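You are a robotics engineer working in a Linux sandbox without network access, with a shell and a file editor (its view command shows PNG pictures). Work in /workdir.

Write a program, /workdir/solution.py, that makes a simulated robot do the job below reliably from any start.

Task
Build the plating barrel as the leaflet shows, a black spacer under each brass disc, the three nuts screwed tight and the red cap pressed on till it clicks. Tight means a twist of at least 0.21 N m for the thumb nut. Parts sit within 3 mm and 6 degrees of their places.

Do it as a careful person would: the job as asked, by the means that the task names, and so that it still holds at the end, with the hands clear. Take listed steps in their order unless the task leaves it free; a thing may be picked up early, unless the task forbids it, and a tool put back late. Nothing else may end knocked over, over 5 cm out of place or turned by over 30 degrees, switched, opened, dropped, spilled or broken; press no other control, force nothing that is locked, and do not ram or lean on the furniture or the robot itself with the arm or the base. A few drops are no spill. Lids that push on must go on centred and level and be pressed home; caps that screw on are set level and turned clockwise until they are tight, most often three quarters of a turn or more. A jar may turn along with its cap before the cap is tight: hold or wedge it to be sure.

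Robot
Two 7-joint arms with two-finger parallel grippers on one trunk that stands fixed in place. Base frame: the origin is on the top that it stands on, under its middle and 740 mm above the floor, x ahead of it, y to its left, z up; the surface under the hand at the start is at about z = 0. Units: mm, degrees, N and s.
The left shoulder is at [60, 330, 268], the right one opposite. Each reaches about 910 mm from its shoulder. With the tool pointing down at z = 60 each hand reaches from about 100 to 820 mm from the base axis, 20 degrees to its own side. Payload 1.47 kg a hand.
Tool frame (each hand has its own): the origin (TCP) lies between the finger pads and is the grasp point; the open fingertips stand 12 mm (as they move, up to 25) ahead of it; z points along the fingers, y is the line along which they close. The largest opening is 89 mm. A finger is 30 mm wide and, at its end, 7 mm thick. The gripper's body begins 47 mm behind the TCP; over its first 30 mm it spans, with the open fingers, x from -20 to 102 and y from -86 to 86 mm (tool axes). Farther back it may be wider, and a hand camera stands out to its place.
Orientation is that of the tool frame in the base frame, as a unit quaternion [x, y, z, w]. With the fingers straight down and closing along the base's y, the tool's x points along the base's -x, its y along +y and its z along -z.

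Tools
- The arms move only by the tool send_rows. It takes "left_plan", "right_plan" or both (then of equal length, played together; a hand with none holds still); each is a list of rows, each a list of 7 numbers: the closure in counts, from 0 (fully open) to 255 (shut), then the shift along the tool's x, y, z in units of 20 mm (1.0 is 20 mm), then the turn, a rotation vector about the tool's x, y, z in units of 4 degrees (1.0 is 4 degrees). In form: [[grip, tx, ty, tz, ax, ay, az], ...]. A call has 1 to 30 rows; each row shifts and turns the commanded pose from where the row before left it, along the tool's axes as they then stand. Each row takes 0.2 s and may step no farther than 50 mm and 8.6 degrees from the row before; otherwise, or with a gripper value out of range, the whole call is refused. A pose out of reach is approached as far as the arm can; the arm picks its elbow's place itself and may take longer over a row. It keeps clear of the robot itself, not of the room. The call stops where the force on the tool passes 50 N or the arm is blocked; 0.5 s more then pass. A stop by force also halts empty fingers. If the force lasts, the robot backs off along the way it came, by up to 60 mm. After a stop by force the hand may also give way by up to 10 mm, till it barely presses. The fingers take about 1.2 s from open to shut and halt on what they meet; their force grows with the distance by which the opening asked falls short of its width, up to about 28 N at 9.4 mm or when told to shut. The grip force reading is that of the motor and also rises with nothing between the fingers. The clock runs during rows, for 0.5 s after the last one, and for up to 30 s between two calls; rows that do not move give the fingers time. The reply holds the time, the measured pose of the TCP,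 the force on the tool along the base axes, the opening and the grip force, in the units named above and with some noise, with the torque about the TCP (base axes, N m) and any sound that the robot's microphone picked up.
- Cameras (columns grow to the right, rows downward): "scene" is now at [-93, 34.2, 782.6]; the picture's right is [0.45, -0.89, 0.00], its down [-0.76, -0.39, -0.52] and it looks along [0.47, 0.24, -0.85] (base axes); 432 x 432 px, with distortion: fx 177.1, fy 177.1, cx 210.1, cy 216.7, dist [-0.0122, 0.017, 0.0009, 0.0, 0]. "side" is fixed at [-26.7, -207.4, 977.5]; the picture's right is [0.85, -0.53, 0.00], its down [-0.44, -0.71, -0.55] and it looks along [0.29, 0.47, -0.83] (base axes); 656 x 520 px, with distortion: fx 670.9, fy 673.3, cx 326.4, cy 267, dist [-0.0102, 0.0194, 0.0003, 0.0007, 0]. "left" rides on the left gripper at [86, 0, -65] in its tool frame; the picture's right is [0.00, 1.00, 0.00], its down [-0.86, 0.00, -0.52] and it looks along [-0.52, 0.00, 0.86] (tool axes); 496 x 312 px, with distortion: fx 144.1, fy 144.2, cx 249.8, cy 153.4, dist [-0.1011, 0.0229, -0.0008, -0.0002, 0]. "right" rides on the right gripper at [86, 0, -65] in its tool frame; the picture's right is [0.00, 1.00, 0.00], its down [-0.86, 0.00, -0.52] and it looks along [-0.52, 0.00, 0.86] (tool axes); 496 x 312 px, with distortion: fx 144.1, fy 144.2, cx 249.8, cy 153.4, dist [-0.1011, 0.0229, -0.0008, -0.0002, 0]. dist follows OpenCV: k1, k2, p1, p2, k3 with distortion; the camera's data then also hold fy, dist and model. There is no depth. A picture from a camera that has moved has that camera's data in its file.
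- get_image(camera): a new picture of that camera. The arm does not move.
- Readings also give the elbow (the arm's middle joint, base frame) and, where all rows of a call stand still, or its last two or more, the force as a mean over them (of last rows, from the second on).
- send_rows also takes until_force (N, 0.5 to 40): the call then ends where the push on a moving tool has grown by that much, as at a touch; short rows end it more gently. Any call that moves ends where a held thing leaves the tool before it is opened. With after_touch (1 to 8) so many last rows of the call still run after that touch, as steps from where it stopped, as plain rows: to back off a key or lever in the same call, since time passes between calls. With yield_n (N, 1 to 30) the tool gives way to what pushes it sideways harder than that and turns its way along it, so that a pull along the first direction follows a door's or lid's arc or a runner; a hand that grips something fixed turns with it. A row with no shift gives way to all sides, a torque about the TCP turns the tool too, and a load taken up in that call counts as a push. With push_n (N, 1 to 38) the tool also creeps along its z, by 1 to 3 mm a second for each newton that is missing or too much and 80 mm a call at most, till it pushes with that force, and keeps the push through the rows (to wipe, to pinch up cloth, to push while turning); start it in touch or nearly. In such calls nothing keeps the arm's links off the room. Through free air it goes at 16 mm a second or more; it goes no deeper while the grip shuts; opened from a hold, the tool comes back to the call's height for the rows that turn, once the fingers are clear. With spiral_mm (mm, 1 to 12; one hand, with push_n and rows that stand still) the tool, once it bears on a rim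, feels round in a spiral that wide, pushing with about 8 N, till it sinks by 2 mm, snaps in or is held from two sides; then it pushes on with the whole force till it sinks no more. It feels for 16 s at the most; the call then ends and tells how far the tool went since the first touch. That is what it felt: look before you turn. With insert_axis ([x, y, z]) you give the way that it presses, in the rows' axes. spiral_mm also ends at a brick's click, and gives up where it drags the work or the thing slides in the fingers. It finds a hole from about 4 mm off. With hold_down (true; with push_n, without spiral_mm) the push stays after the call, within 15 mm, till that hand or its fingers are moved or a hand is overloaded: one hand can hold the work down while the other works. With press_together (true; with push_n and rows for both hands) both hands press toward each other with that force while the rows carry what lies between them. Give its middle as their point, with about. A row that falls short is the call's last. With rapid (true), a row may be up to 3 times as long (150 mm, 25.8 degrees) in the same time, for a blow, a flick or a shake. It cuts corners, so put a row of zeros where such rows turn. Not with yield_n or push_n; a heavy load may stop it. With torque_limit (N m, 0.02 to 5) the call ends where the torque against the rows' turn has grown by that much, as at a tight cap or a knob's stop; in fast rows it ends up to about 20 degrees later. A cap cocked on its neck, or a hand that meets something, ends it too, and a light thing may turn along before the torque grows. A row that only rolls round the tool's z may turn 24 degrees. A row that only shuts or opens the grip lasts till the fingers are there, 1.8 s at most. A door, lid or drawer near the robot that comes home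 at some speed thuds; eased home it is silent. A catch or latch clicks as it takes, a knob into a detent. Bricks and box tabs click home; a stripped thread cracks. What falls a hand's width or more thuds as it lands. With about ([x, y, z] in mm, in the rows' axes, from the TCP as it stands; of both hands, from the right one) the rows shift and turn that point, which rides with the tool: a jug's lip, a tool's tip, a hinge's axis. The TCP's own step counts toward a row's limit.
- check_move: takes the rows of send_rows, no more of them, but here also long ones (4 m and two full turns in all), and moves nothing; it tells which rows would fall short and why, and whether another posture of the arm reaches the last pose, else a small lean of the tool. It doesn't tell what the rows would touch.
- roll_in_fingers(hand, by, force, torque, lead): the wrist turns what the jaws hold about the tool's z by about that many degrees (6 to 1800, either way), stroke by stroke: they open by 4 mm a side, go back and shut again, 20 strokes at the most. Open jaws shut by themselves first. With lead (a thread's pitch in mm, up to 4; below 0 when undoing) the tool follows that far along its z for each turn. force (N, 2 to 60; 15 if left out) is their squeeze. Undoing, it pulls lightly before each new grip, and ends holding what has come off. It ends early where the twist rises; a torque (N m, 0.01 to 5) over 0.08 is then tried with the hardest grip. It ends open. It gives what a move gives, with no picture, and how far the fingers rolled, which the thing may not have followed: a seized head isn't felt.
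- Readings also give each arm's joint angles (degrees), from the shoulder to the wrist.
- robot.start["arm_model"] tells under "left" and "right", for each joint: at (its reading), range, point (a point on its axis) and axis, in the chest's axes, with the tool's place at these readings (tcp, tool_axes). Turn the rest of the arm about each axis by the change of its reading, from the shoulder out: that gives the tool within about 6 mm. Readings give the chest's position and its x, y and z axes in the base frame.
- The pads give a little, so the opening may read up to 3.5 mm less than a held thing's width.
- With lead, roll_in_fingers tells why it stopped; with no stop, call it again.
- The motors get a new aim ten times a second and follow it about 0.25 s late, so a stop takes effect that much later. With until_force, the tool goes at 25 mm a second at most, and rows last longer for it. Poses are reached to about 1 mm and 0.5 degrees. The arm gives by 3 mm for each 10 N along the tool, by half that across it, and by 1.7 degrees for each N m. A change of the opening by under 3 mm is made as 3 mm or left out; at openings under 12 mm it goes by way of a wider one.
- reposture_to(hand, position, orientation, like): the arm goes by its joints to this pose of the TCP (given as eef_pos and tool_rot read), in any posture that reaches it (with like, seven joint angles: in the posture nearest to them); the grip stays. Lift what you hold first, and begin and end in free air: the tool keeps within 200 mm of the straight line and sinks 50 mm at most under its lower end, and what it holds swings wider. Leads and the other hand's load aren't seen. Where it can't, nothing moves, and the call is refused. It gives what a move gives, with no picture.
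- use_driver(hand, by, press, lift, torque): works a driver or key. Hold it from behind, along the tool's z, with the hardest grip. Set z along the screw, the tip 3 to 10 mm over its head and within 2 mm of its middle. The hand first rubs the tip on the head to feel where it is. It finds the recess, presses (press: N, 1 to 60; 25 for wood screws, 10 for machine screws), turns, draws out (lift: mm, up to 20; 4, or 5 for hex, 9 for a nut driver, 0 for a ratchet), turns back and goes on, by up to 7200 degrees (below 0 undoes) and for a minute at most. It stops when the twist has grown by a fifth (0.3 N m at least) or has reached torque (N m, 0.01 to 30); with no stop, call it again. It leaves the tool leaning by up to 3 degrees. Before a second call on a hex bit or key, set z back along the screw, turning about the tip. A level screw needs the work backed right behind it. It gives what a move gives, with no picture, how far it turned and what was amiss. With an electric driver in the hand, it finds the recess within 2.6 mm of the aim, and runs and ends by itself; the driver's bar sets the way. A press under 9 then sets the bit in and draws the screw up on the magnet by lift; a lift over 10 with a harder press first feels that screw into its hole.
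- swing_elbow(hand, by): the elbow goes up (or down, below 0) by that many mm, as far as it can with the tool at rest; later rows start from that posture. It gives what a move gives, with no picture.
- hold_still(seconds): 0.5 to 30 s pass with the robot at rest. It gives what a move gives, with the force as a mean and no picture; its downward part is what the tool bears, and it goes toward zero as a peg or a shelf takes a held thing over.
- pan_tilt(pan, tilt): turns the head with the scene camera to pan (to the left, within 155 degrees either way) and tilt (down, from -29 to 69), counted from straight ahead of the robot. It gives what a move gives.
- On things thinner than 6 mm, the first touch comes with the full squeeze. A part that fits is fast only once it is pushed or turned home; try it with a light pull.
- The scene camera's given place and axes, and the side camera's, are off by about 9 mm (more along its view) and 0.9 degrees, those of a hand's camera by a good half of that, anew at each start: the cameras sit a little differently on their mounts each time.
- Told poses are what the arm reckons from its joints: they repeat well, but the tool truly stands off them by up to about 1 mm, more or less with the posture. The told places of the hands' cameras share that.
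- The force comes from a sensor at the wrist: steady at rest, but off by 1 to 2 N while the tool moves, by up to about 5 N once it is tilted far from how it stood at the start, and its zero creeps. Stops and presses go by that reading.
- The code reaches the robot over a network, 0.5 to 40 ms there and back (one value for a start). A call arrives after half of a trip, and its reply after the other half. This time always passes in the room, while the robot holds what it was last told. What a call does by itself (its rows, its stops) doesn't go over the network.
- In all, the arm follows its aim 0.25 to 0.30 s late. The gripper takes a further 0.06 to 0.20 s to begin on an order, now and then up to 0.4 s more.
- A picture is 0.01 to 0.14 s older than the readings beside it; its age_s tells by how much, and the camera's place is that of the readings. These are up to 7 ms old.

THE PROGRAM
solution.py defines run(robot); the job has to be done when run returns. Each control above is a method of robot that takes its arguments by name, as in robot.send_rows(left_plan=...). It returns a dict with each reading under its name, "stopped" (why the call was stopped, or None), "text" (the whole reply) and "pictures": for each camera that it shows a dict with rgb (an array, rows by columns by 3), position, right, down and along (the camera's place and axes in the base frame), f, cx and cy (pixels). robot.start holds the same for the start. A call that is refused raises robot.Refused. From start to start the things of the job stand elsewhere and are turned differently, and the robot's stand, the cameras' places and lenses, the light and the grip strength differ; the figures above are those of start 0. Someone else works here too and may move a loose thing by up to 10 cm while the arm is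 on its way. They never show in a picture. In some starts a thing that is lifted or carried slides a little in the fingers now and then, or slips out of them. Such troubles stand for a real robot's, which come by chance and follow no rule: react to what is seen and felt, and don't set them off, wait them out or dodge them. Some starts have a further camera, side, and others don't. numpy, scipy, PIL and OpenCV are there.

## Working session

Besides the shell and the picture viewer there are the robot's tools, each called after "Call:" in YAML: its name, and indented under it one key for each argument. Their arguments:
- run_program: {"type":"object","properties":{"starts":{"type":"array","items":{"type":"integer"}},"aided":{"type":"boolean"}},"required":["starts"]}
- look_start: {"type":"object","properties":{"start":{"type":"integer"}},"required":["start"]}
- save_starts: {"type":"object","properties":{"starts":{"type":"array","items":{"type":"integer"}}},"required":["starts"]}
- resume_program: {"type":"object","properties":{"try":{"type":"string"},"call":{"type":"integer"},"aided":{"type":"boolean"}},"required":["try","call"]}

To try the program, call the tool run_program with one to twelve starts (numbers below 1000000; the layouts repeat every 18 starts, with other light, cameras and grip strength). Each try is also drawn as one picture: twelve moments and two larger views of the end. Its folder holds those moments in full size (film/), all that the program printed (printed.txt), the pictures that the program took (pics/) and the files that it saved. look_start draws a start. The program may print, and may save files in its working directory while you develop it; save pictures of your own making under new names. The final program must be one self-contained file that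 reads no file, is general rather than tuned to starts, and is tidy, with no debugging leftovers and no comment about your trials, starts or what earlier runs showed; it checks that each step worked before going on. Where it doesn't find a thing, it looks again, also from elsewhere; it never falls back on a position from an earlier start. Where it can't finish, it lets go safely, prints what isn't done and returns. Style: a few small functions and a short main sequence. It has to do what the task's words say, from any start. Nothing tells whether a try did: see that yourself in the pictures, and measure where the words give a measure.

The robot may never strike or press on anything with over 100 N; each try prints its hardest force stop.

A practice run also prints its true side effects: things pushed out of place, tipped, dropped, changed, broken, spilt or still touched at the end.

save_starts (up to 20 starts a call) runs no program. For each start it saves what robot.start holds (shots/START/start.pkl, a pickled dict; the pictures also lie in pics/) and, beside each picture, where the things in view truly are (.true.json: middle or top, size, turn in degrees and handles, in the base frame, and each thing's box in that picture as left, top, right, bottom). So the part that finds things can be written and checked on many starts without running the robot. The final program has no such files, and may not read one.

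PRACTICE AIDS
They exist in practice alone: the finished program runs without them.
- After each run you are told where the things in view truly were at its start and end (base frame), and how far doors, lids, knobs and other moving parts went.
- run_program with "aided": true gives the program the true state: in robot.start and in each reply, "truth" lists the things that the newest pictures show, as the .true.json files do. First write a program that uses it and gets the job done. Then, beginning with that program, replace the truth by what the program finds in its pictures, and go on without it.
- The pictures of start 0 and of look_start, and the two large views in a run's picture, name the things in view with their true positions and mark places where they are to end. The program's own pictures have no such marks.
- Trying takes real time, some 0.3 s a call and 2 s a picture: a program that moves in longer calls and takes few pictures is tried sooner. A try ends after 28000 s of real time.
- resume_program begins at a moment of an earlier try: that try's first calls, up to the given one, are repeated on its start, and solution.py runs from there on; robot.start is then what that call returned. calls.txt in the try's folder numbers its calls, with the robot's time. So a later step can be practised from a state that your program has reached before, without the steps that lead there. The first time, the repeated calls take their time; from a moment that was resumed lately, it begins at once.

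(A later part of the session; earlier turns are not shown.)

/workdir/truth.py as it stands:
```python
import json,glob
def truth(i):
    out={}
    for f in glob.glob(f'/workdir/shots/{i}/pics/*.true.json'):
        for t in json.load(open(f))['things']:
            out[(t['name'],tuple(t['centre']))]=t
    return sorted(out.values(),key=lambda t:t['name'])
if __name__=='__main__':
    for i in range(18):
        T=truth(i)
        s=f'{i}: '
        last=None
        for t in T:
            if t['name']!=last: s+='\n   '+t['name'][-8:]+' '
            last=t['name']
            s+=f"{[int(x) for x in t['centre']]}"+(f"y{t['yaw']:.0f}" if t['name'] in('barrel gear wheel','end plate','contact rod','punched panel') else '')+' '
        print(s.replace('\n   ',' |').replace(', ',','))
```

```bash
cd /workdir && cat src/40_bench.py src/50_plan.py
```

```text
GRID = np.stack(np.meshgrid(np.arange(-100, 660, 2), np.arange(-760, 900, 2), indexing="ij"), -1).astype(np.float32)
GROUND = np.dstack([GRID, 0 * GRID[..., 0]])
OVERVIEW = {  # bearing and distance from the shoulder, and turn of the camera
    "left": ((45, 330, 0), (0, 320, 0), (-45, 380, 0), (-50, 520, 130), (-40, 260, 130), (40, 260, 130)),
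    "right": ((0, 320, 0), (45, 380, 0), (35, 420, 130), (50, 260, 130))}


def edge_field(pictures, z, channel, soft=0.08):
    """The edges at height z seen from above, averaged over the pictures: what lies at other heights blurs away."""
    total, weights = np.zeros(GRID.shape, np.float32), np.full(GRID.shape[:2], 0.2, np.float32)
    for picture in pictures:
        eye = picture.camera()[0]
        weight = np.clip(1.6 - flat(GRID - eye[:2]) / eye[2], 0, 1)
        left, top, width, height = cv2.boundingRect(np.uint8(weight > 0))
        part = np.s_[top:top + height, left:left + width]
        pixels = picture.project(GROUND[part] + z * UP).astype(np.float32)
        view = cv2.remap(np.log(picture.colours[:182]) @ channel, pixels, None, cv2.INTER_LINEAR, borderValue=np.nan)
        slope = np.dstack(np.gradient(cv2.GaussianBlur(view, (3, 3), 0)))
        weight = weight[part] * np.isfinite(flat(slope))
        total[part] += np.nan_to_num(slope * (weight / np.hypot(flat(slope), soft))[..., None])
        weights[part] += weight
    return total / weights[..., None]


def match(field, shape, yaws=(0,)):
    """For each place on the bench, how well the shape fits there, and its best turn."""
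    scores = []
    for yaw in yaws:
        turned = placed(shape, np.array([0, 0, 0, yaw]))
        cells = np.rint(turned[:, :2] / 2).astype(int)
        half = abs(cells).max()
        kernel = np.zeros((2 * half + 1, 2 * half + 1, 2), np.float32)
        np.add.at(kernel, tuple((cells + half).T), -unit(turned[:, 3])[:, :2] * turned[:, 4:5] / len(shape))
        scores.append(sum(cv2.filter2D(field[..., i], -1, kernel[..., i], borderType=cv2.BORDER_CONSTANT) for i in (0, 1)))
    return np.max(scores, 0), np.array(yaws)[np.argmax(scores, 0)]


def peaks(scores, yaws, count, apart):
    """The best poses (x, y, 0, yaw), each with its score."""
    found = []
    for _ in range(count):
        cell = np.unravel_index(scores.argmax(), scores.shape)
        found.append((np.array([*GRID[cell], 0, yaws[cell]], float), scores[cell]))
        scores = np.where(flat(GRID - GRID[cell]) < apart, -1, scores)
    return found


def clearance(points, things):
    return np.min([thing.distance(points) for thing in things], 0)


def nearest_views(pictures, pose, count):
    return sorted(pictures, key=lambda picture: flat(picture.project(pose[:3]) - [248, 95]))[:count]


def spot_slate(pictures, name, shape, allowed=True):
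    """The wheel or the end plate: the slate-coloured disc whose details fit best; and its score."""
    scores, yaws = match(edge_field(pictures, 12, WARM + LIGHT / 3, 0.04), np.vstack([ring(78, 0, -1), ring(82, 0, -1)]))
    pose, score = max((search([picture], shape, LIGHT, pose, 18, range(0, 120, 4))
                       for pose, _ in peaks(np.where(allowed, scores, -1), yaws, 3, 100)
                       for picture in nearest_views(pictures, pose, 2)), key=lambda found: found[1])
    return Thing(name, pose), score


def turned_to_stud(pictures, pose):
    """Of the wheel's two poses, the one with a bright stud on its x axis."""
    wheel = Thing("wheel", pose)
    feet = np.array([wheel.at(*61.5 * unit(angle)[:2], 109)[:3] for angle in range(0, 360, 60)])
    light = np.array([picture.sample(picture.project(feet), LIGHT) for picture in pictures])
    return wheel.at(0, 0, 0, 60 * (np.nanmean(light[:, 1::2]) > np.nanmean(light[:, ::2])))


def spot(pictures, name, z, allowed=True, count=1, yaws=(0,)):
    """The likeliest things of a kind with their feet at height z, each with its score."""
    kind = KINDS[name]
    field = edge_field(pictures, z + kind.shape[:, [2, 5]].mean(), kind.channel)
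    scores, turns = match(field, kind.shape, yaws)
    return [(Thing(name, pose + [0, 0, z, 0]), score)
            for pose, score in peaks(np.where(allowed, scores, -1), turns, count, max(25, 1.5 * flat(kind.shape).max()))]


def spot_rack(pictures, allowed=True):
    """The rack, by its wood and the row of panels in it."""
    row = np.vstack([placed(PANEL, [0, y, 0, 0]) for y in RACK_SLOTS])
    wood, tops = edge_field(pictures, 30, WARM), edge_field(pictures, 98, LIGHT)
    yaws = np.arange(0, 180, 3)
    scores = np.array([match(wood, KINDS["rack"].shape, [yaw])[0] + match(tops, row, [yaw])[0] for yaw in yaws])
    pose, score = peaks(np.where(allowed, scores.max(0) / 2, -1), yaws[scores.argmax(0)], 1, 1)[0]
    return Thing("rack", pose), score


class Bench:
    """The two arms and all that is known to stand in their way."""

    def __init__(self, robot):
        self.arms = [Arm(robot, "left"), Arm(robot, "right")]
        self.things = [Thing("mast", [0, 0, 0, 0])] + [Thing("base", [*arm.shoulder[:2], 0, 0]) for arm in self.arms]
        self.working, self.hold = self.arms[1], None

    def named(self, name):
        return [thing for thing in self.things if thing.name == name]

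    def other(self, arm):
        return self.arms[arm is self.arms[0]]

    def use(self, arm):
        if arm is not self.working and not self.working.park():
            raise Trouble(f"the {self.working.side} arm cannot get out of the way")
        self.working = arm

    def free(self, room):
        """The grid cells that are so far from every known thing."""
        return clearance(GROUND, self.things) > room

    def overview(self):
        pictures = []
        for arm in self.arms:
            self.use(arm)
            arm.rise()
            for direction, radius, roll in OVERVIEW[arm.side]:
                if arm.fly(at_height(arm.shoulder + radius * unit(direction), TRAVEL), pointing(direction + roll)):
                    pictures.append(arm.look())
        return pictures

    def circle(self, arm, centre):
        """Pictures of the wheel from all round."""
        self.use(arm)
        pictures, away = [], unit(bearing(centre - self.other(arm).shoulder))
        for roll, z, back in ((135, 190, 40), (45, 190, 40), (0, 250, 86), (-45, 190, 40), (-135, 190, 40)):
            for shift in (0, 50, 100):
                heading = bearing(centre - arm.shoulder) + roll
                out = centre - back * unit(heading) + shift * away - arm.shoulder
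                pos = at_height(arm.shoulder + unit(bearing(out)) * np.clip(flat(out), 180, 660), z)
                if arm.fly(pos, pointing(heading)):
                    pictures.append(arm.look())
                    break
        arm.rise()
        return pictures

    def add(self, name, found, least, count=1):
        things = [thing for thing, score in sorted(found, key=lambda one: -one[1])[:count] if score > least]
        if len(things) < count:
            raise Trouble(f"not found: {name}")
        self.things += things
        return things[0]

    def survey(self):
        """Find everything, and calibrate the hand cameras on the wheel."""
        pictures = self.overview()
        self.wheel = self.add("wheel", [spot_slate(pictures, "wheel", KINDS["wheel"].shape)], 0.25)
        for arm in self.arms[::-1]:
            close = self.circle(arm, self.wheel.pose[:3])
            self.wheel.pose = turned_to_stud(close, calibrate(arm, close, self.wheel.shape, self.wheel.pose))
            pictures += close
        self.find_furnishings(pictures)
        for name, count in (("nut", 3), ("disc", 3), ("bush", 1), ("spacer", 3)):
            self.add(name, self.spot_parts(pictures, name, count), 0.3, count)

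    def find_furnishings(self, pictures):
        tray = self.add("tray", spot(pictures, "tray", 0, self.free(60), yaws=range(0, 180, 3)), 0.3)
        rack = self.add("rack", [spot_rack(pictures, self.free(20))], 0.2)
        self.add("plate", [spot_slate(pictures, "plate", KINDS["plate"].shape, self.free(60))], 0.2)
        self.things += [Thing("panel", rack.at(0, y, 8)) for y in RACK_SLOTS]
        self.things += [leaflet for leaflet, score in spot(pictures, "leaflet", 0, self.free(15) & (GRID[..., 0] > 300), 2,
                                                           range(-25, 26)) if score > 0.38]
        cap = spot(pictures, "cap", 18, self.on(tray))[0][0]
        tray.pose[3] += 180 * ((cap.pose - tray.pose)[:3] @ unit(tray.pose[3] + 90) < 0)
        self.things += [Thing("rod", tray.at(-84, 62, 9)), Thing("cap", tray.at(28, 62, 18))]

    def views(self, centre):
        """Pictures of a place from several sides, and then, if more are asked for, of the whole bench."""
        arm, pictures = self.working, []
        arm.rise()
        for roll in (-100, 0, 100):
            heading = bearing(centre - arm.shoulder) + roll
            out = centre - 30 * unit(heading) - arm.shoulder
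            if arm.fly(at_height(arm.shoulder + unit(bearing(out)) * np.clip(flat(out), 220, 600), TRAVEL), pointing(heading)):
                pictures.append(arm.look())
        if pictures:
            yield pictures, flat(GRID - centre[:2]) < 150
        yield pictures + self.overview(), True

    def find_again(self, thing):
        """Look for a thing that has been moved or dropped."""
        if thing in self.things:
            self.things.remove(thing)
        for pictures, near in self.views(thing.pose[:3]):
            if thing.name in ("rod", "panel"):
                found, score = thing, search(pictures[:3], thing.shape, thing.kind.channel, thing.pose, 3)[1]
            elif thing.name in ("wheel", "plate"):
                found, score = spot_slate(pictures, thing.name, thing.shape, near & self.free(60))
            else:
                found, score = max(self.spot_parts(pictures, thing.name, 1, near), key=lambda one: one[1])
            if score > 0.27:
                turned = wrap(found.pose[3] - thing.pose[3], 60 if thing is self.wheel else 360)
                thing.pose = np.r_[found.pose[:3], thing.pose[3] + turned]
                return self.things.append(thing)
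        raise Trouble(f"the {thing.name} is nowhere to be seen")

    def on(self, tray):
        return tray.distance(GROUND) == 0

    def spot_parts(self, pictures, name, count, near=True):
        """Small parts of a kind, on the bench or on the tray."""
        tray = self.named("tray")[0]
        bore = flat(GRID - tray.at(-28, 62)[:2]) < 16
        others = [thing for thing in self.things if thing is not tray]
        free = near & (clearance(GROUND, others) > KINDS[name].width / 2)
        levels = [(0, ~self.on(tray)), (18, self.on(tray) & ~bore)] + [(6, bore)] * (name == "bush")
        kit = self.named("wheel") + self.named("rack") + [tray]
        return [(thing, score - clearance(thing.pose[:3], kit) / 1500)
                for z, where in levels for thing, score in spot(pictures, name, z, free & where, count + 3)]
Plan = namedtuple("Plan", "cost arm thing heading lean")


def gripper(opening):
    """Points on the underside of the gripper and its camera, in the tool frame."""
    half = opening / 2
    fingers = [(15, half, 25), (15, half + 7, 25), (15, half + 13, 14), (15, half + 13, -22),
               (8, 52 + 0.42 * opening, -35 - 0.35 * opening), (30, 50, -85), (30, 45, -260)]
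    body = [(-50, 30, -260), (-58, 18, -131), (-58, 18, -75), (-27, 45, -75), (-20, 50, -47), (20, 50, -47), (30, 45, -85),
            (55, 15, -100), (73, 15, -72), (90, 15, -62), (110, 15, -92), (50, 30, -170), (50, 30, -260)]
    fingers, body = (np.vstack([np.linspace(a, b, 2 + int(np.linalg.norm(np.subtract(a, b)) / 8))
                                for a, b in zip(corners, corners[1:])]) for corners in (fingers, body))
    return np.vstack([fingers * [x, y, 1] for x in np.linspace(-1, 1, 5) for y in (-1, 1)]
                     + [body * [1, y, 1] for y in np.linspace(-1, 1, 7)])


def grasp(thing, heading, lean=0):
    """The tool's pose with the fingers on a thing; a leaning tool holds it near the pads' lower corners."""
    rot = pointing(heading, lean)
    lowest = 25 * np.cos(np.radians(lean)) + 15 * abs(np.sin(np.radians(lean)))
    return at_height(thing.pose[:3] - rot @ [8 * np.sign(lean), 0, 20], thing.pose[2] + thing.kind.tips + lowest), rot


def plans(bench, thing, arms, leans=(0,)):
    """The ways to have the fingers on a thing where it stands, or is to stand; the best first."""
    body, found = gripper(thing.kind.width + 14), []
    near = [other for other in bench.things if 0.5 < other.distance(thing.pose[:3]) < 300]
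    for arm, lean, heading in product(arms, leans, thing.pose[3] + np.arange(0, 360, thing.kind.period)):
        pos, rot = grasp(thing, heading, lean)
        wrist = pos - 247 * rot[:, 2] - arm.shoulder
        roll, span = wrap(heading - bearing(wrist)), np.hypot(flat(wrist) - 76, wrist[2])
        if span > 103 and flat(wrist) < 660 and abs(roll) < 155:
            points = pos + body @ rot.T
            room = min(clearance(points, near).min(), flat(points - bench.other(arm).shoulder).min() - 127)
            strain = abs(roll) / 60 + max(0, 125 - span) / 10 + max(0, flat(wrist) - 540) / 40 + abs(lean) / 15
            if room > 2:
                found.append(Plan(strain + max(0, 14 - room) / 2 + (arm is not bench.working), arm, thing, heading, lean))
    return sorted(found, key=lambda plan: plan.cost)


def hover(bench, options, opening=None):
    """Fly to above the first of the plans that the arm can really get down to."""
    for plan in options[:10]:
        pos, rot = grasp(plan.thing, plan.heading, plan.lean)
        bench.use(plan.arm)
        plan.arm.rise()
        if opening is not None:
            plan.arm.fingers(opening)
        if plan.arm.fly(at_height(pos, TRAVEL), rot) and plan.arm.can_slide(pos):
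            return plan
    raise Trouble("out of reach")


def free_spots(bench, name, start):
    """Roomy places amid the kit to set a part down, the handiest first."""
    ys = [thing.pose[1] for thing in bench.things if thing.name in ("tray", "rack", "wheel")]
    spots = np.array([[x, y, 0] for x in range(100, 470, 15) for y in np.arange(min(ys) - 60, max(ys) + 150, 15)])
    room = np.minimum(clearance(spots, bench.things), clearance(spots, bench.named("base")) - 90)
    order = np.argsort(flat(spots - start) / 20 - np.minimum(room, 60))
    return [Thing(name, [*spots[i], 0]) for i in order[:40] if room[i] > 35]
```

```bash
cd /workdir && cat src/60_handle.py src/70_steps.py src/90_main.py
```

```text
CAMERA = np.array([86, 0, -65])
FEEL = [(0, 0), (1.3, 0), (-1.3, 0), (0, 1.3), (0, -1.3), (2.6, 0), (-2.6, 0), (1.5, 1.5), (-1.5, -1.5), (1.5, -1.5),
        (-1.5, 1.5), (0, 2.6), (0, -2.6)]


class Hold:
    """A thing between the fingers, and how it sits there."""

    def __init__(self, bench, arm, thing, lean):
        self.bench, self.arm, self.thing, self.lean, self.width = bench, arm, thing, lean, float(arm.opening)
        self.offset = (thing.pose[:3] - arm.pos) @ arm.rot * [1, 0, 1]
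        self.twist = wrap(thing.pose[3] - bearing(arm.rot[:, 0]), 120) * (thing.name == "plate")
        self.sight_line = UP
        bench.things.remove(thing)
        bench.hold = self

    def pose(self):
        return np.array([*(self.arm.pos + self.arm.rot @ self.offset), bearing(self.arm.rot[:, 0]) + self.twist])

    def tool(self, pose, z):
        """The tool's pose that puts the thing's foot at height z over a pose."""
        rot = pointing(pose[3] - self.twist, self.lean)
        return at_height(pose, z) - rot @ self.offset, rot

    def lower(self, pose, z, speed, force):
        return self.arm.lower(at_height(pose, z) - self.arm.rot @ self.offset, speed, force)

    def check(self):
        if self.arm.opening < self.width - 2.5:
            self.bench.hold = None
            raise Lost(self.thing)

    def measure(self, picture):
        """See how the thing sits. The camera tells it only across its line of sight; if low, it has likely slid down."""
        kind, lip = self.thing.kind, self.offset + self.thing.kind.lip[:, :3].mean(0) * [1, 0, -1]
        self.sight_line = (lip - CAMERA) / (lip - CAMERA)[2]
        shift, score = scan(picture, kind.lip, kind.channel, self.pose() - [0, 0, 0, self.twist], self.arm.rot[:, 0], 14)
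        if score > 0.03 and (abs(shift) > 1.5 or self.thing.name == "panel"):
            self.offset[0] += shift
            if 1.5 < shift < -10 * self.sight_line[0]:
                self.offset -= self.sight_line * shift / self.sight_line[0]

    def touches(self, z):
        """The thing's foot has met something at this height: that settles where on the line of sight it is."""
        if 1.5 < abs(self.pose()[2] - z) < 12:
            self.offset += self.sight_line * (self.pose()[2] - z)

    def release(self):
        self.arm.fingers(max(14, self.width + 9))
        self.bench.hold = None
        self.arm.slide(self.arm.pos + 20 * UP, step=10)


def locate(thing, pictures, reach=14):
    """Bring a thing's pose up to date from pictures that should show it."""
    turning = thing.kind.period > 15
    pose = search(pictures, thing.shape, thing.kind.channel, thing.pose, reach, (-4, -2, 0, 2, 4) if turning else (0,))[0]
    pose, support = fit(pictures, thing.shape, thing.kind.channel, pose, (0, 1, 3) if turning else (0, 1))
    if support < 0.2:
        raise Lost(thing)
    thing.pose = pose


def locate_panel(bench, panel, picture):
    """Seen edge on, a panel's ends are unclear: its place along the slot is taken from the rack."""
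    rack = bench.named("rack")[0]
    slots = [(other.pose - rack.pose)[:3] @ unit(rack.pose[3] + 90) for other in bench.named("panel")]
    rack.shape = box(70, 216, 30, 1, 0)
    locate(rack, [picture], 10)
    for other, y in zip(bench.named("panel"), slots):
        other.pose = rack.at(0, RACK_SLOTS[np.argmin(abs(y - RACK_SLOTS))], 8)
    shift, score = scan(picture, PANEL, LIGHT, panel.pose, unit(panel.pose[3] + 90), 4)
    if score < 0.04:
        raise Lost(panel)
    panel.pose = panel.at(0, shift)


def pick(bench, options):
    _, arm, thing, heading, lean = hover(bench, options, options[0].thing.kind.width + 14)
    arm.slide(grasp(thing, heading, lean)[0] + 55 * UP, step=30)
    turned = thing.pose[3]
    if thing.name == "panel":
        locate_panel(bench, thing, arm.look())
    else:
        locate(thing, [arm.look()])
    pos, rot = grasp(thing, heading + thing.pose[3] - turned, lean)
    arm.slide(pos + 30 * UP, rot, step=10)
    if arm.lower(pos):
        arm.fingers(0)
        if abs(arm.opening - thing.kind.width) < 2:
            hold = Hold(bench, arm, thing, lean)
            arm.slide(arm.pos + 30 * UP, step=8)
            arm.rise()
            return hold.check()
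        arm.fingers(thing.kind.width + 14)
    arm.slide(arm.pos + 30 * UP, step=10)
    raise Lost(thing)


def set_aside(bench, arms):
    """Stand the held part where one of these arms can take it upright."""
    hold = bench.hold
    options = [plan for spot in free_spots(bench, hold.thing.name, hold.arm.pos) if plans(bench, spot, arms)
               for plan in plans(bench, spot, [hold.arm], [hold.lean])[:1]]
    plan = hover(bench, options)
    hold.thing.pose = plan.thing.pose + [0, 0, 0, plan.heading]
    hold.arm.slide(*hold.tool(hold.thing.pose, 25), step=30)
    hold.lower(hold.thing.pose, 0, 12, 5)
    hold.check()
    bench.things.append(hold.thing)
    hold.release()


def routes(bench, goal):
    """The ways to pick up a part for this place, the best first; and the arms that can set it there."""
    onward = {plan.arm: plan.cost for plan in plans(bench, goal, bench.arms)[::-1]}
    leans = (0, 20, -20, 35, -35) if goal.name in ("spacer", "disc", "nut", "bush", "cap") else (0,)
    options = [plan for thing in bench.named(goal.name) for plan in plans(bench, thing, bench.arms, leans)]
    if not options or not onward:
        raise Trouble(f"no way to bring the {goal.name}")
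    return sorted(options, key=lambda plan: plan.cost + (12 if plan.lean else onward.get(plan.arm, 12))), list(onward)


def fetch(bench, name, place):
    """Get a part into a hand and above its place (x, y, z, yaw) on the wheel; gives the place as the hand is turned."""
    goal = Thing(name, bench.wheel.at(*place))
    if not bench.hold:
        options, arms = routes(bench, goal)
        pick(bench, options)
        if bench.hold.lean or bench.hold.arm not in arms:
            set_aside(bench, arms)
            pick(bench, plans(bench, bench.things[-1], arms))
    plan = hover(bench, plans(bench, goal, [bench.hold.arm]))
    bench.hold.check()
    return (*place[:3], plan.heading - bench.wheel.pose[3])


def sight(bench, place, z):
    """Come down to height z over the place; see where exactly it is, and how the part sits in the fingers."""
    hold = bench.hold
    hold.arm.slide(at_height(hold.arm.pos, z), step=30)
    hold.check()
    picture = hold.arm.look()
    if hold.thing.name != "plate":
        locate(bench.wheel, [picture])
    hold.measure(picture)
    return bench.wheel.at(*place)


def enter(hold, pose, rim, depth=5):
    """Bring the thing's foot in past a rim at that height, feeling about for the way in."""
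    hold.arm.slide(*hold.tool(pose, min(rim + 15, hold.pose()[2])), step=15)
    for shift in FEEL:
        aim = pose + [*(hold.arm.rot @ [*shift, 0]), 0]
        if hold.lower(aim, rim + 2.5, 15, 4) and hold.lower(aim, rim - depth, 7, 4):
            return aim
        hold.check()
        hold.touches(rim)
        hold.arm.slide(hold.arm.pos + 5 * UP, step=5)
    raise Trouble(f"the {hold.thing.name} will not go in")


def seat(hold, pose, play=10):
    """Lower the thing to its pose and let go."""
    if hold.lower(pose, pose[2] + 4, 25, 8):
        hold.lower(pose, pose[2] - 0.5, 7, 5)
    hold.check()
    if hold.pose()[2] > pose[2] + play:
        raise Trouble(f"the {hold.thing.name} will not go home")
    hold.release()


def confirm(bench, name, place):
    """Look whether the part just let go of sits in its place on the wheel."""
    arm = bench.working
    arm.rise(215)
    picture = arm.look()
    locate(bench.wheel, [picture])
    return fit([picture], KINDS[name].shape, KINDS[name].channel, bench.wheel.at(*place), (2,))
PITCH, TIGHT = 1.25, 0.21


def fit_rod(bench):
    place = fetch(bench, "rod", (0, 0, 16, 0))
    bench.hold.arm.slide(*bench.hold.tool(sight(bench, place, TRAVEL), 150))
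    seat(bench.hold, enter(bench.hold, sight(bench, place, 190), 26))
    bench.wheel.shape = wheel_shape()
    confirm(bench, "rod", place)


def thread(bench, name, z):
    """Slip a spacer or a disc over the rod, as far down as the hand can follow it; it slides the rest of the way."""
    place = fetch(bench, name, (0, 0, max(z, 78.5), 0))
    seat(bench.hold, enter(bench.hold, sight(bench, place, 220), 147))
    confirm(bench, name, (0, 0, z, 0))


def fit_panel(bench, angle):
    place = fetch(bench, "panel", (*52 * unit(angle)[:2], 16, angle + 90))
    seat(bench.hold, enter(bench.hold, sight(bench, place, 255), 107.5))
    bench.wheel.shape = wheel_shape(SLOTS[:SLOTS.index(angle) + 1])
    confirm(bench, "panel", place)


def fit_plate(bench):
    """The plate hides the wheel from the hand that holds it, so that hand looks at the wheel first."""
    goal = Thing("plate", bench.wheel.at(0, 0, 107.5))
    if not bench.hold:
        options, arms = routes(bench, goal)
        arm = hover(bench, plans(bench, goal, [options[0].arm] if options[0].arm in arms else arms)).arm
        arm.slide(at_height(arm.pos, 200), step=30)
        locate(bench.wheel, [arm.look()])
    place = fetch(bench, "plate", (0, 0, 107.5, 0))
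    seat(bench.hold, enter(bench.hold, sight(bench, place, 200), 131), 4)
    bench.wheel.shape = np.vstack([placed(PLATE, [0, 0, 107.5, 0]), copies(ring(4, 131, 1, centre=(61.5, 0)), STUDS)])
    confirm(bench, "plate", place)


def sweep(bench, arm, pose):
    """The widest clockwise turn that the hand has room for at a nut: its first heading and its angle."""
    middle = bearing(pose[:3] - arm.shoulder)
    rolls = np.sort([wrap(plan.heading - middle) for plan in plans(bench, Thing("nut", pose), [arm])])
    rolls = max(np.split(rolls, np.flatnonzero(np.diff(rolls) > 16) + 1), key=len)
    return middle + rolls[-1], rolls[-1] - rolls[0]


def run_down(bench, arm, pose):
    """Spin the nut down its stud, stroke by stroke, till it bears on the plate."""
    first, angle = sweep(bench, arm, pose)
    top, turned = arm.pos[2], 0
    stroke = angle - wrap(first - bearing(arm.rot[:, 0]) - angle / 2) - angle / 2
    while turned < 3600:
        slow = turned + stroke > 1900
        stroke = min(stroke, 240) if slow else stroke
        if arm.roll(stroke, 8 if slow else 24, push_n=3, torque_limit=0.1)["stopped"] and turned > 900:
            return
        turned, stroke = turned + stroke, angle
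        arm.fingers(40)
        arm.roll(-wrap(first - bearing(arm.rot[:, 0]) - angle / 2) - angle / 2)
        arm.slide(at_height(pose, top - min(turned * PITCH / 360, 5)), pointing(first), step=5)
        arm.fingers(0)
    raise Trouble("the nut does not take the thread")


def fit_nut(bench, angle):
    place = fetch(bench, "nut", (*61.5 * unit(angle)[:2], 117.5, 0))
    hold = bench.hold
    pose = enter(hold, sight(bench, place, 215), 131, 4)
    hold.lower(pose, 120, 7, 3)
    run_down(bench, hold.arm, pose)
    hold.release()
    confirm(bench, "nut", place)


def steadying(bench, nut):
    """The ways for one hand to bear on the end plate, leaning away from a nut that the other hand is to turn."""
    turning = {plan.arm: plan.cost for plan in plans(bench, nut, bench.arms)[::-1]}
    across, found = bearing(bench.wheel.pose - nut.pose), []
    bench.things.append(Thing("hand", nut.pose))
    for turner, swing in product(turning, (0, -20, 20)):
        touch = Thing("touch", [*at_height(bench.wheel.pose[:3] + 64 * unit(across + swing), 117.5), 0])
        for plan in plans(bench, touch, [bench.other(turner)], (40, -40, 55, -55)):
            pos, rot = grasp(touch, plan.heading, plan.lean)
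            reaches = np.linspace(plan.arm.shoulder, pos - 247 * rot[:, 2], 20), np.linspace(turner.shoulder, nut.pose[:3], 20)
            apart = flat(reaches[0][:, None] - reaches[1]).min()
            if apart > 130:
                found.append(plan._replace(cost=plan.cost + turning[turner] + max(0, 230 - apart) / 15))
    bench.things.pop()
    return sorted(found, key=lambda plan: plan.cost)


def tighten(bench, angle):
    """Turn a nut tight while the other hand keeps the barrel from turning along."""
    nut = Thing("nut", bench.wheel.at(*61.5 * unit(angle)[:2], 117.5))
    plan = hover(bench, steadying(bench, nut), 0)
    helper, arm, pos = plan.arm, bench.other(plan.arm), grasp(plan.thing, plan.heading, plan.lean)[0]
    helper.slide(pos + 15 * UP, step=30)
    if helper.lower(pos - 6 * UP, 12, 4):
        raise Lost(bench.wheel)
    helper.slide(helper.pos - 2.5 * UP, step=1)
    bench.working = arm
    first, room = sweep(bench, arm, nut.pose)
    away = bearing(nut.pose[:3] - helper.pos + 100 * helper.rot[:, 2])
    start = first - np.clip(wrap(first - away - 30 - room / 2) + room / 2, 0, max(0, room - 60))
    hover(bench, [Plan(0, arm, nut, start, 0)], 44)
    arm.slide(at_height(arm.pos, 205), step=30)
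    locate(nut, [arm.look()], 6)
    arm.lower(at_height(nut.pose, 148))
    rest = arm.twist()
    arm.fingers(0)
    for _ in range(15):
        arm.roll(4)
        arm.twist()
    arm.look()
    arm.fingers(42)
    arm.slide(arm.pos + 20 * UP, step=10)
    arm.rise()
    helper.slide(helper.pos + 20 * UP, step=10)
    helper.park()


def fit_bush(bench):
    """The fingers meet the hub before the bush is home, so their tips push it the last bit."""
    place = fetch(bench, "bush", (0, 0, 118, 0))
    arm = bench.hold.arm
    pose = enter(bench.hold, enter(bench.hold, sight(bench, place, 225), 147), 131)
    seat(bench.hold, pose)
    arm.fingers(14)
    arm.lower(at_height(pose, 156), 7, 8)
    if arm.pos[2] > 162:
        raise Trouble("the bush will not go home")
    confirm(bench, "bush", (0, 0, 113, 0))


def fit_cap(bench):
    place = fetch(bench, "cap", (0, 0, 139, 0))
    hold = bench.hold
    hold.arm.heard = ""
    pose = enter(hold, sight(bench, place, 225), 147, 2.5)
    for force in (12, 20, 30):
        hold.lower(pose, hold.pose()[2] - 12, 7, force)
        if "snap" in hold.arm.heard:
            hold.release()
            return confirm(bench, "cap", place)
    raise Trouble("the cap does not click")
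def persist(bench, step, *details):
    """Do a step; when something has been moved or dropped, find it and try again."""
    for _ in range(4):
        try:
            return step(bench, *details)
        except Lost as lost:
            bench.find_again(lost.thing)
    step(bench, *details)


def run(robot):
    steps = [("finding the parts", Bench.survey), ("rod", fit_rod)]
    for layer in range(3):
        steps += [(f"spacer {layer + 1}", thread, "spacer", 30 + 24 * layer), (f"disc {layer + 1}", thread, "disc", 46 + 24 * layer)]
    steps += [(f"panel {count}", fit_panel, angle) for count, angle in enumerate(SLOTS, 1)] + [("end plate", fit_plate)]
    steps += [(f"nut {count}", fit_nut, angle) for count, angle in enumerate(STUDS, 1)]
    steps += [(f"tightening nut {count}", tighten, angle) for count, angle in enumerate(STUDS, 1)]
    steps += [("bush", fit_bush), ("cap", fit_cap)]
    bench = Bench(robot)
    try:
        while steps:
            persist(bench, *steps[0][1:])
            steps.pop(0)
        print("The plating barrel is built.")
    except (Trouble, robot.Refused) as trouble:
        print(f"Stopped because {trouble}. Not done: {', '.join(step[0] for step in steps)}.")
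    bench.working.park()
```

```bash
cd /workdir && cat dev/build.py && ls dev && cat dev/lg.sh && cat dev/ed.py && cat dev/lib.py
```

```text
import glob,sys
src='\n\n'.join(open(f).read() for f in sorted(glob.glob('/workdir/src/*.py')))
if 'dev' in sys.argv: src+='\n\n'+open('/workdir/dev/hooks.py').read()
for f in sys.argv[1:]:
    if f.startswith('resume='):
        r=f[7:].split(':'); src+=f"\nRESUME=({r[0]!r},{r[1]},{r[2] if len(r)>2 else 99})\n"
        print([l for l in open(f'/workdir/runs/{r[0]}/log.txt') if f' STEP {r[1]} ' in l])
    if f.endswith('.py'): src+='\n\n'+open(f).read()
open('/workdir/solution.py','w').write(src)
__pycache__
ba.py
base0.py
build.py
data.py
ed.py
exp.py
geo.py
hooks.py
kin.py
leaf.pkl
lg.sh
lib.py
m0.pkl
m1.pkl
mk.py
mock.py
mot.py
scenes.pkl
t1.py
t10.py
t11.py
t12.py
t13.py
t14.py
t15.py
t16.py
t17.py
t18.py
t19.py
t2.py
t20.py
t21.py
t22.py
t23.py
t24.py
t25.py
t26.py
t27.py
t3.py
t4.py
t5.py
t6.py
t7.py
t8.py
t9.py
x0left.npy
x1.py
#!/bin/bash
# usage: lg.sh run [from_time] [to_time] : compact log
awk -v t0=${2:-0} -v t1=${3:-1e9} '($1+0>=t0 && $1+0<=t1) || $1+0==0' /workdir/runs/$1/log.txt | sed -e 's/stopped in row \([0-9]*\) ([a-z]* hand): the force on the tool changed.*was asked; the c/F@\1/' -e 's/  */ /g' | cut -c1-${4:-170}
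def sub(f,a,b):
    f='/workdir/'+f; s=open(f).read(); assert s.count(a)==1,(f,a,s.count(a)); open(f,'w').write(s.replace(a,b))
import sys,glob,types,time,pickle
sys.path.insert(0,'/workdir/dev')
for _f in sorted(glob.glob('/workdir/src/*.py')): exec(compile(open(_f).read(),_f,'exec'))
from data import *
np.set_printoptions(suppress=True,precision=2,linewidth=170)
def wheel_truth(i):
    t=[t for t in truth(i) if 'wheel' in t['name']][0]; return np.array([*t['centre'][:2],0,t['yaw']],float)
def load(i,mounts=None):
    A={s:types.SimpleNamespace(side=s,mount=np.zeros(6) if mounts is None else mounts[i,s]) for s in('left','right')}
    return A,[(s,t,Picture(A[s],p)) for s,t,p in shots(i)]
def draw(p,shape,pose,box=None,sc=5,gain=1.0):
    im=np.clip(p.colours*120*gain,0,255).astype(np.uint8)[:,:,::-1]
    px,n=outline(p,shape,pose)
    c=px.mean(0); h=box or int(abs(px-c).max()+8); x0,y0=int(c[0]-h),int(c[1]-h)
    im=cv2.copyMakeBorder(im,200,200,200,200,0)[y0+200:y0+200+2*h,x0+200:x0+200+2*h]
    im=cv2.resize(im,None,fx=sc,fy=sc,interpolation=cv2.INTER_CUBIC)
    for q in px: cv2.circle(im,(int((q[0]-x0+.5)*sc),int((q[1]-y0+.5)*sc)),1,(0,0,255),-1)
    return im
def sheet(ims,cols,out='/workdir/view/a.png'):
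    h=max(i.shape[0] for i in ims); w=max(i.shape[1] for i in ims)
    ims=[cv2.copyMakeBorder(i,0,h-i.shape[0],0,w-i.shape[1],0) for i in ims]
    while len(ims)%cols: ims.append(ims[0]*0)
    cv2.imwrite(out,np.vstack([np.hstack(ims[i:i+cols]) for i in range(0,len(ims),cols)]))
def recs(run):
    """records of a dev run, each with .pic"""
    d=f'/workdir/runs/{run}'; R=pickle.load(open(d+'/pics.pkl','rb'))
    fs=[f for f in sorted(glob.glob(d+'/pics/*.png')) if '/000_' not in f][-len(R):]
    out=[]
    for k,(r,f) in enumerate(zip(R,fs),1):
        o=types.SimpleNamespace(**r); o.k=k; o.file=f; o.run=run; out.append(o)
    return out
def P_(r): 
    p=Picture(r,pic(r.file)); return p
def tru(r,name,pose):
    T=r.truth; T=T['things'] if isinstance(T,dict) else T
    c=[t for t in T if name in t['name']]
    if not c: return None
    t=min(c,key=lambda t:np.linalg.norm(np.array(t['centre'][:2])-pose[:2])+abs(t['foot_top_z'][0]-pose[2]))
    return np.array([*t['centre'][:2],t['foot_top_z'][0],t['yaw'],t['tilt']],float)
def crop(r,box=(170,90,330,240),sc=3,over=(),gain=1.3):
    p=P_(r); x0,y0,x1,y1=box
    im=np.clip(p.colours*120*gain,0,255).astype(np.uint8)[y0:y1,x0:x1,::-1]; im=cv2.resize(im,None,fx=sc,fy=sc,interpolation=cv2.INTER_CUBIC)
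    for shape,pose in over:
        for q in outline(p,shape,pose)[0]: cv2.circle(im,(int((q[0]-x0+.5)*sc),int((q[1]-y0+.5)*sc)),1,(0,0,255),-1)
    cv2.putText(im,f"{r.run[-3:]} {r.k}",(4,14),0,0.5,(0,255,255),1); return im
```

```bash
cd /workdir && ls runs && ls start0 start0/pics && ls shots | head -30
```

```text
002_start0
003_start0
004_start0
005_start14
006_start10
007_start13
008_start0
009_start0
010_start0
011_start0
012_start0
013_start0
014_start0
015_start0
016_start0
017_start0
018_start0
018_start12
019_start0
019_start1
019_start12
019_start15
020_start0
021_start1
021_start2
021_start3
021_start4
021_start5
021_start6
021_start7
021_start8
021_start9
022_start10
022_start11
022_start12
022_start13
022_start14
022_start15
022_start16
022_start17
023_start13
023_start5
023_start9
024_start13
024_start2
024_start5
024_start7
025_start13
start0:
pics

start0/pics:
000_left.json
000_left.png
000_right.json
000_right.png
000_scene.json
000_scene.png
000_side.json
000_side.png
0
1
10
11
12
13
14
15
16
17
2
3
4
5
6
7
8
9
```

```bash
cd /workdir && cat dev/hooks.py && cat dev/mock.py && cat dev/t27.py && cat dev/t19.py
```

```text
# executed after src in the same namespace: logging for development runs
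import time,pickle,traceback,functools
np.set_printoptions(suppress=True,precision=1,linewidth=200)
DEV=dict(t=0,n=0,truth=None,pics=[])
def log(*a):
    with open('log.txt','a') as f: print(f"{DEV['t']:6.1f} #{DEV['n']}",*a,file=f)
def short(rep):
    s=rep.get('stopped') or ''
    s='FORCE' if 'as much as was asked' in s else 'LEFT' if 'left the tool' in s else 'TORQUE' if 'torque grew' in s else s[:120]
    return s+' '.join(l[:200] for l in rep['text'].split('\n') if 'short' in l and not l.startswith('stopped'))
class Spy:
    def __init__(s,robot): s.r=robot; s.start=robot.start; s.Refused=robot.Refused
    def __getattr__(s,name):
        f=getattr(s.r,name)
        def g(**k):
            DEV['n']+=1
            try: rep=f(**k)
            except s.Refused as e:
                DEV['n']-=1; log('  refused',name,str(e)[:150]); raise
            DEV['t']=rep.get('time',DEV['t'])
            if rep.get('truth') is not None and name=='get_image': DEV['truth']=rep['truth']
            if name=='check_move':
                if 'fall short' in rep['text']: log('  short',rep['text'][:160].replace('\n',' '))
            elif name!='get_image':
                h=k.get('hand') or ('left' if 'left_plan' in k else 'right' if 'right_plan' in k else DEV['bench'].working.side)
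                with open('moves.txt','a') as o: print(f"{DEV['t']:6.1f} #{DEV['n']}",name[:4],h[0],np.array(rep[h+'_eef_pos']),'F',np.array(rep[h+'_contact_force']),'T',rep[h+'_torque'],'op',rep[h+'_opening'],{a:b for a,b in k.items() if a in('until_force','push_n','torque_limit')} or '',rep.get('heard') or '',short(rep),file=o)
                if short(rep) or rep.get('heard'): log('  !',h[0],np.array(rep[h+'_eef_pos']),'F',np.array(rep[h+'_contact_force']),'T',rep[h+'_torque'],'op',rep[h+'_opening'],rep.get('heard') or '',short(rep))
            return rep
        return g
def true_near(name,pose):
    T=DEV['truth']
    if not T: return None
    T=T['things'] if isinstance(T,dict) else T
    c=[t for t in T if name in t['name']]
    if not c: return None
    t=min(c,key=lambda t:np.linalg.norm(np.array(t['centre'])-pose[:3]))
    return np.array([*t['centre'][:2],t['foot_top_z'][0],t['yaw'],t['tilt']],float)
_look=Arm.look
def look(self):
    p=_look(self); hold=DEV['bench'].hold; tag=[f.name for f in traceback.extract_stack()[-3:-1]]
    rec=dict(n=DEV['n'],side=self.side,pos=self.pos,rot=self.rot,opening=float(self.opening),mount=self.mount,tag=tag,truth=DEV['truth'],
      things=[(t.name,t.pose.copy()) for t in DEV['bench'].things] if 'bench' in DEV else [],hold=None)
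    if hold is not None and self.grip==255:
        rec['hold']=(hold.thing.name,hold.pose(),hold.lean); t=true_near(hold.thing.name,hold.pose())
        if t is not None: log('  inhand',hold.thing.name,'true-est(tool)',(t[:3]-hold.pose()[:3])@self.rot,'tilt',t[4],'op',self.opening)
    DEV['pics'].append(rec); pickle.dump(DEV['pics'],open('pics.pkl','wb')); p.n=len(DEV['pics'])
    return p
Arm.look=look
def after(owner,name,fn):
    f=owner[name] if isinstance(owner,dict) else getattr(owner,name)
    @functools.wraps(f)
    def g(*a,**k):
        r=f(*a,**k); fn(r,*a,**k); return r
    if isinstance(owner,dict): owner[name]=g
    else: setattr(owner,name,g)
G_=globals()
after(Hold,'__init__',lambda r,s,*a:log('  held',s.thing.name,s.width))
after(Bench,'__init__',lambda r,s,*a:DEV.update(bench=s))
after(Bench,'survey',lambda r,s:log('survey',*[f"{t.name}{t.pose.astype(int)}" for t in s.things[3:] if t.name!='panel'],[a.mount for a in s.arms]))
after(G_,'hover',lambda r,*a:log('hover',r.thing.name,r.arm.side[0],r.thing.pose[:3].astype(int),f"h={wrap(r.heading):.0f} lean={r.lean} cost={r.cost:.1f}"))
after(G_,'search',lambda r,*a,**k:DEV.update(score=r[1]))
after(G_,'fit',lambda r,*a,**k:DEV.update(support=r[1],fit=r[0]))
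_locate=locate
def locate(thing,pictures,*a,**k):
    old=thing.pose.copy()
    try: _locate(thing,pictures,*a,**k)
    finally:
        t=true_near(thing.name,DEV['fit'])
        log('  locate',thing.name,f"pic{pictures[0].n}",'moved',(DEV['fit']-old)[[0,1,3]],f"score {DEV['score']:.2f} support {DEV['support']:.2f}",'' if t is None else f"err {wrap(DEV['fit']-t[:4],60)[[0,1,3]]}")
after(G_,'scan',lambda r,p,*a:log('  scan',f"pic{p.n} shift {r[0]:.1f} score {r[1]:.2f}"))
after(Hold,'measure',lambda r,s,p:log('  offset',s.thing.name,s.offset))
after(Hold,'touches',lambda r,s,z:log('  touches',s.offset))
after(Arm,'twist',lambda r,s:log(f"  twist {r:.3f} h={bearing(s.rot[:,0]):.1f}"))
after(G_,'sweep',lambda r,*a:log('  sweep',np.array(r)))
after(G_,'confirm',lambda r,b,name,place:log('  confirm',name,f"dz {r[0][2]-place[2]:.1f} support {r[1]:.2f}",'true',true_near(name,b.wheel.at(*place))))
after(Bench,'find_again',lambda r,s,t:log('FOUND',t.name,t.pose,f"true {true_near(t.name,t.pose)}"))
_init=Trouble.__init__
def _ti(s,*a): _init(s,*a); log('TROUBLE',*a,[f.name for f in traceback.extract_stack()[-5:-1]])
Trouble.__init__=_ti
RESUME=None
_persist=persist
def persist(bench,step,*details):
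    DEV['step']=DEV.get('step',-1)+1
    if RESUME:
        if DEV['step']==0: restore(bench,*RESUME)
        if DEV['step']<RESUME[1]: return
        if DEV['step']>RESUME[2]: raise Trouble('dev stop')
    elif DEV['step']==0: pickle.dump({k:bench.arms[0].robot.start[k] for k in('arm_model','chest position')},open('model.pkl','wb'))
    log('STEP',DEV['step'],step.__name__,*details)
    if DEV['step']: pickle.dump(dict(things=[(t.name,t.pose,t.shape) for t in bench.things],mounts=[a.mount for a in bench.arms],grips=[a.grip for a in bench.arms],working=bench.arms.index(bench.working)),open(f"step{DEV['step']}.pkl",'wb'))
    return _persist(bench,step,*details)
def restore(bench,run,step,last):
    S=pickle.load(open(f'/workdir/runs/{run}/step{step}.pkl','rb')); bench.things=[]
    for name,pose,shape in S['things']: t=Thing(name,pose); t.shape=shape; bench.things.append(t)
    bench.wheel=bench.named('wheel')[0]; bench.working=bench.arms[S['working']]
    for a,m,g in zip(bench.arms,S['mounts'],S['grips']): a.mount,a.grip=m,g
_run=run
def run(robot):
    if RESUME:
        M=pickle.load(open(f'/workdir/runs/{RESUME[0]}/model.pkl','rb')); robot.start.update(M); pickle.dump(M,open('model.pkl','wb'))
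    try: _run(Spy(robot))
    except Exception: log(traceback.format_exc()); print(traceback.format_exc()[-600:])
    log('end cpu',time.process_time())
import pickle,numpy as np,sys
sys.path.insert(0,'/workdir')
from scipy.spatial.transform import Rotation
from truth import truth
class Mock:
    class Refused(Exception): pass
    def __init__(s,i):
        s.start=pickle.load(open(f'/workdir/shots/{i}/start.pkl','rb')); s.start['truth']=truth(i); s.state=dict(s.start); s.log=[]
    def reposture_to(s,hand,position,orientation,like):
        s.log.append((hand,np.array(s.state[hand+'_joint angles']),np.array(like)))
        s.state.update({hand+'_eef_pos':position,hand+'_tool_rot':orientation,hand+'_joint angles':like,'stopped':None}); return dict(s.state)
    def get_image(s,camera): return dict(s.state)
    def send_rows(s,**k):
        for h in ('left','right'):
            for r in k.get(h+'_plan',[]):
                R=Rotation.from_quat(s.state[h+'_tool_rot']); s.state[h+'_eef_pos']=np.array(s.state[h+'_eef_pos'])+R.apply(np.array(r[1:4])*20)
                s.state[h+'_tool_rot']=(R*Rotation.from_rotvec(np.array(r[4:])*4,degrees=True)).as_quat()
        return dict(s.state)
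from lib import *
from mock import Mock
SC=pickle.load(open('scenes.pkl','rb'))
for i in range(18):
    b=Bench(Mock(i)); b.things=[Thing(*x) for x in SC[i] if x[0] in('mast','base','leaflet','tray','rack','wheel','bush','cap')]; b.wheel=b.named('wheel')[0]; t=time.time(); o=[]
    for a in STUDS:
        nut=Thing("nut", b.wheel.at(*61.5 * unit(a)[:2], 117.5)); P=steadying(b,nut)
        if not P: o.append('NONE'); continue
        p=P[0]; pos,rot=grasp(p.thing,p.heading,p.lean); ik=[q.arm.posture(*grasp(q.thing,q.heading,q.lean)) is not None and q.arm.posture(at_height(grasp(q.thing,q.heading,q.lean)[0],TRAVEL),grasp(q.thing,q.heading,q.lean)[1]) is not None for q in P[:10]]
        o.append(f"{len(P):3d} {p.arm.side[0]} c{p.cost:.1f} h{p.heading:.0f} l{p.lean} ik{sum(ik)} sw{sweep(b,b.other(p.arm),nut.pose)[1]:.0f}")
    print(i,b.wheel.pose[:2].astype(int),*o,f"{time.time()-t:.1f}",sep=' | ')
from lib import *
from mock import Mock
SC=pickle.load(open('scenes.pkl','rb'))
for i in range(18):
    b=Bench(Mock(i)); b.things=[Thing(*x) for x in SC[i]]; b.wheel=b.named('wheel')[0]; t=time.time(); o=[]
    f=lambda P:''.join(f"{s[0]}{min([p.cost for p in P if p.arm.side==s],default=99):.0f}" for s in('left','right') if any(p.arm.side==s for p in P)) or 'NONE'
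    def both(th):
        P=plans(b,th,b.arms)
        if P: return f(P)
        P=plans(b,th,b.arms,(20,-20,35,-35)); return 'LEAN'+f(P)+(f"@{P[0].lean}" if P else '')
    o.append('rod '+both(b.named('rod')[0])); b.things.remove(b.named('rod')[0])
    o.append('C '+f(plans(b,Thing('disc',b.wheel.at(0,0,78)),b.arms)))
    for n in('spacer','disc','panel','plate','nut','bush','cap'):
        o.append(n[:3]+' '+' '.join(both(th) for th in b.named(n)))
        if n=='panel': o.append('S '+' '.join(f(plans(b,Thing('panel',b.wheel.at(*52*unit(a)[:2],16,a+90)),b.arms)) for a in SLOTS))
        b.things=[x for x in b.things if x.name!=n]
    print(i,*o,sep='|')
print(time.time()-t)
```

View /workdir/start0/pics/000_side.png

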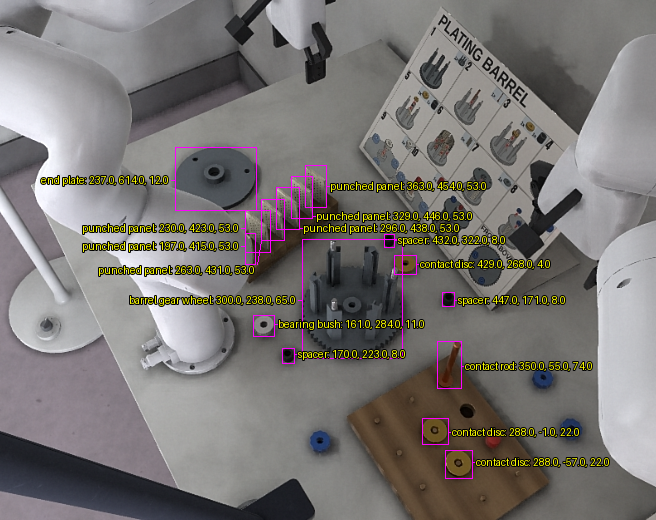

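```bash
cd /workdir && python3 dev/build.py dev resume=024_start13:15
```

```text
[]
```

Call:
resume_program:
  try: "024_start13"
  call: 413
  aided: true

```text
start 13: the program ran to its end; ended at 886 s after 202 calls; force stops 0; side effects: pb nut1 is still touched; picture: runs/026_start13/film.png
truly, at the start (base frame, mm): barrel gear wheel middle [211.0, -166.0, 65.0], turned 89.0 degrees; punched panel middle [136.0, 39.0, 53.0], turned -110.0 degrees; punched panel middle [168.0, 27.0, 53.0], turned -110.0 degrees; punched panel middle [200.0, 16.0, 53.0], turned -110.0 degrees; punched panel middle [232.0, 4.0, 53.0], turned -110.0 degrees; punched panel middle [264.0, -8.0, 53.0], turned -110.0 degrees; punched panel middle [296.0, -19.0, 53.0], turned -110.0 degrees; contact rod middle [360.0, -334.0, 74.0], turned -92.0 degrees; spacer middle [407.0, -62.0, 8.0], turned 72.0 degrees; contact disc middle [145.0, -489.0, 4.0], turned 87.0 degrees; spacer middle [361.0, -119.0, 8.0], turned 10.0 degrees; contact disc middle [433.0, -330.0, 4.0], turned -6.0 degrees; spacer middle [396.0, -176.0, 8.0], turned 130.0 degrees; contact disc middle [363.0, -243.0, 4.0], turned 14.0 degrees; end plate middle [465.0, 174.0, 12.0], turned -179.0 degrees; bearing bush middle [427.0, -113.0, 11.0], turned 113.0 degrees
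truly, at the end (base frame, mm): barrel gear wheel middle [206.0, -190.0, 65.0], turned 83.0 degrees; punched panel middle [238.0, -149.0, 61.0], turned 143.0 degrees; punched panel middle [186.0, -142.0, 61.0], turned -157.0 degrees; contact rod middle [206.0, -190.0, 82.0], turned -52.0 degrees; end plate middle [206.0, -190.0, 119.0], turned 83.0 degrees; bearing bush middle [427.0, -113.0, 11.0], turned 113.0 degrees; thumb nut middle [157.0, -153.0, 125.0], turned 5.0 degrees; thumb nut middle [163.0, -719.0, 270.0], turned -137.0 degrees; thumb nut middle [214.0, -230.0, 132.0], turned 152.0 degrees; rod cap middle [356.0, -446.0, 28.0], turned -92.0 degrees; large masking plug middle [232.0, -700.0, 29.0], turned -90.0 degrees; small masking plug middle [274.0, -700.0, 29.0], turned -90.0 degrees; large masking plug middle [316.0, -700.0, 29.0], turned -90.0 degrees; plug holder middle [295.0, -700.0, 11.0], turned -90.0 degrees; valve body middle [260.0, -860.0, 32.0], turned -90.0 degrees; small masking plug middle [358.0, -700.0, 29.0], turned -90.0 degrees
truly, parts that move: floor fan vanes turns from 0 (shut) to 180 (open) degrees: 0 at the start, 0 to 0 on the way, 0 at the end
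Stopped because the wheel is not where it should be. Not done: nut 3, tightening nut 1, tightening nut 2, tightening nut 3, bush, cap.
```

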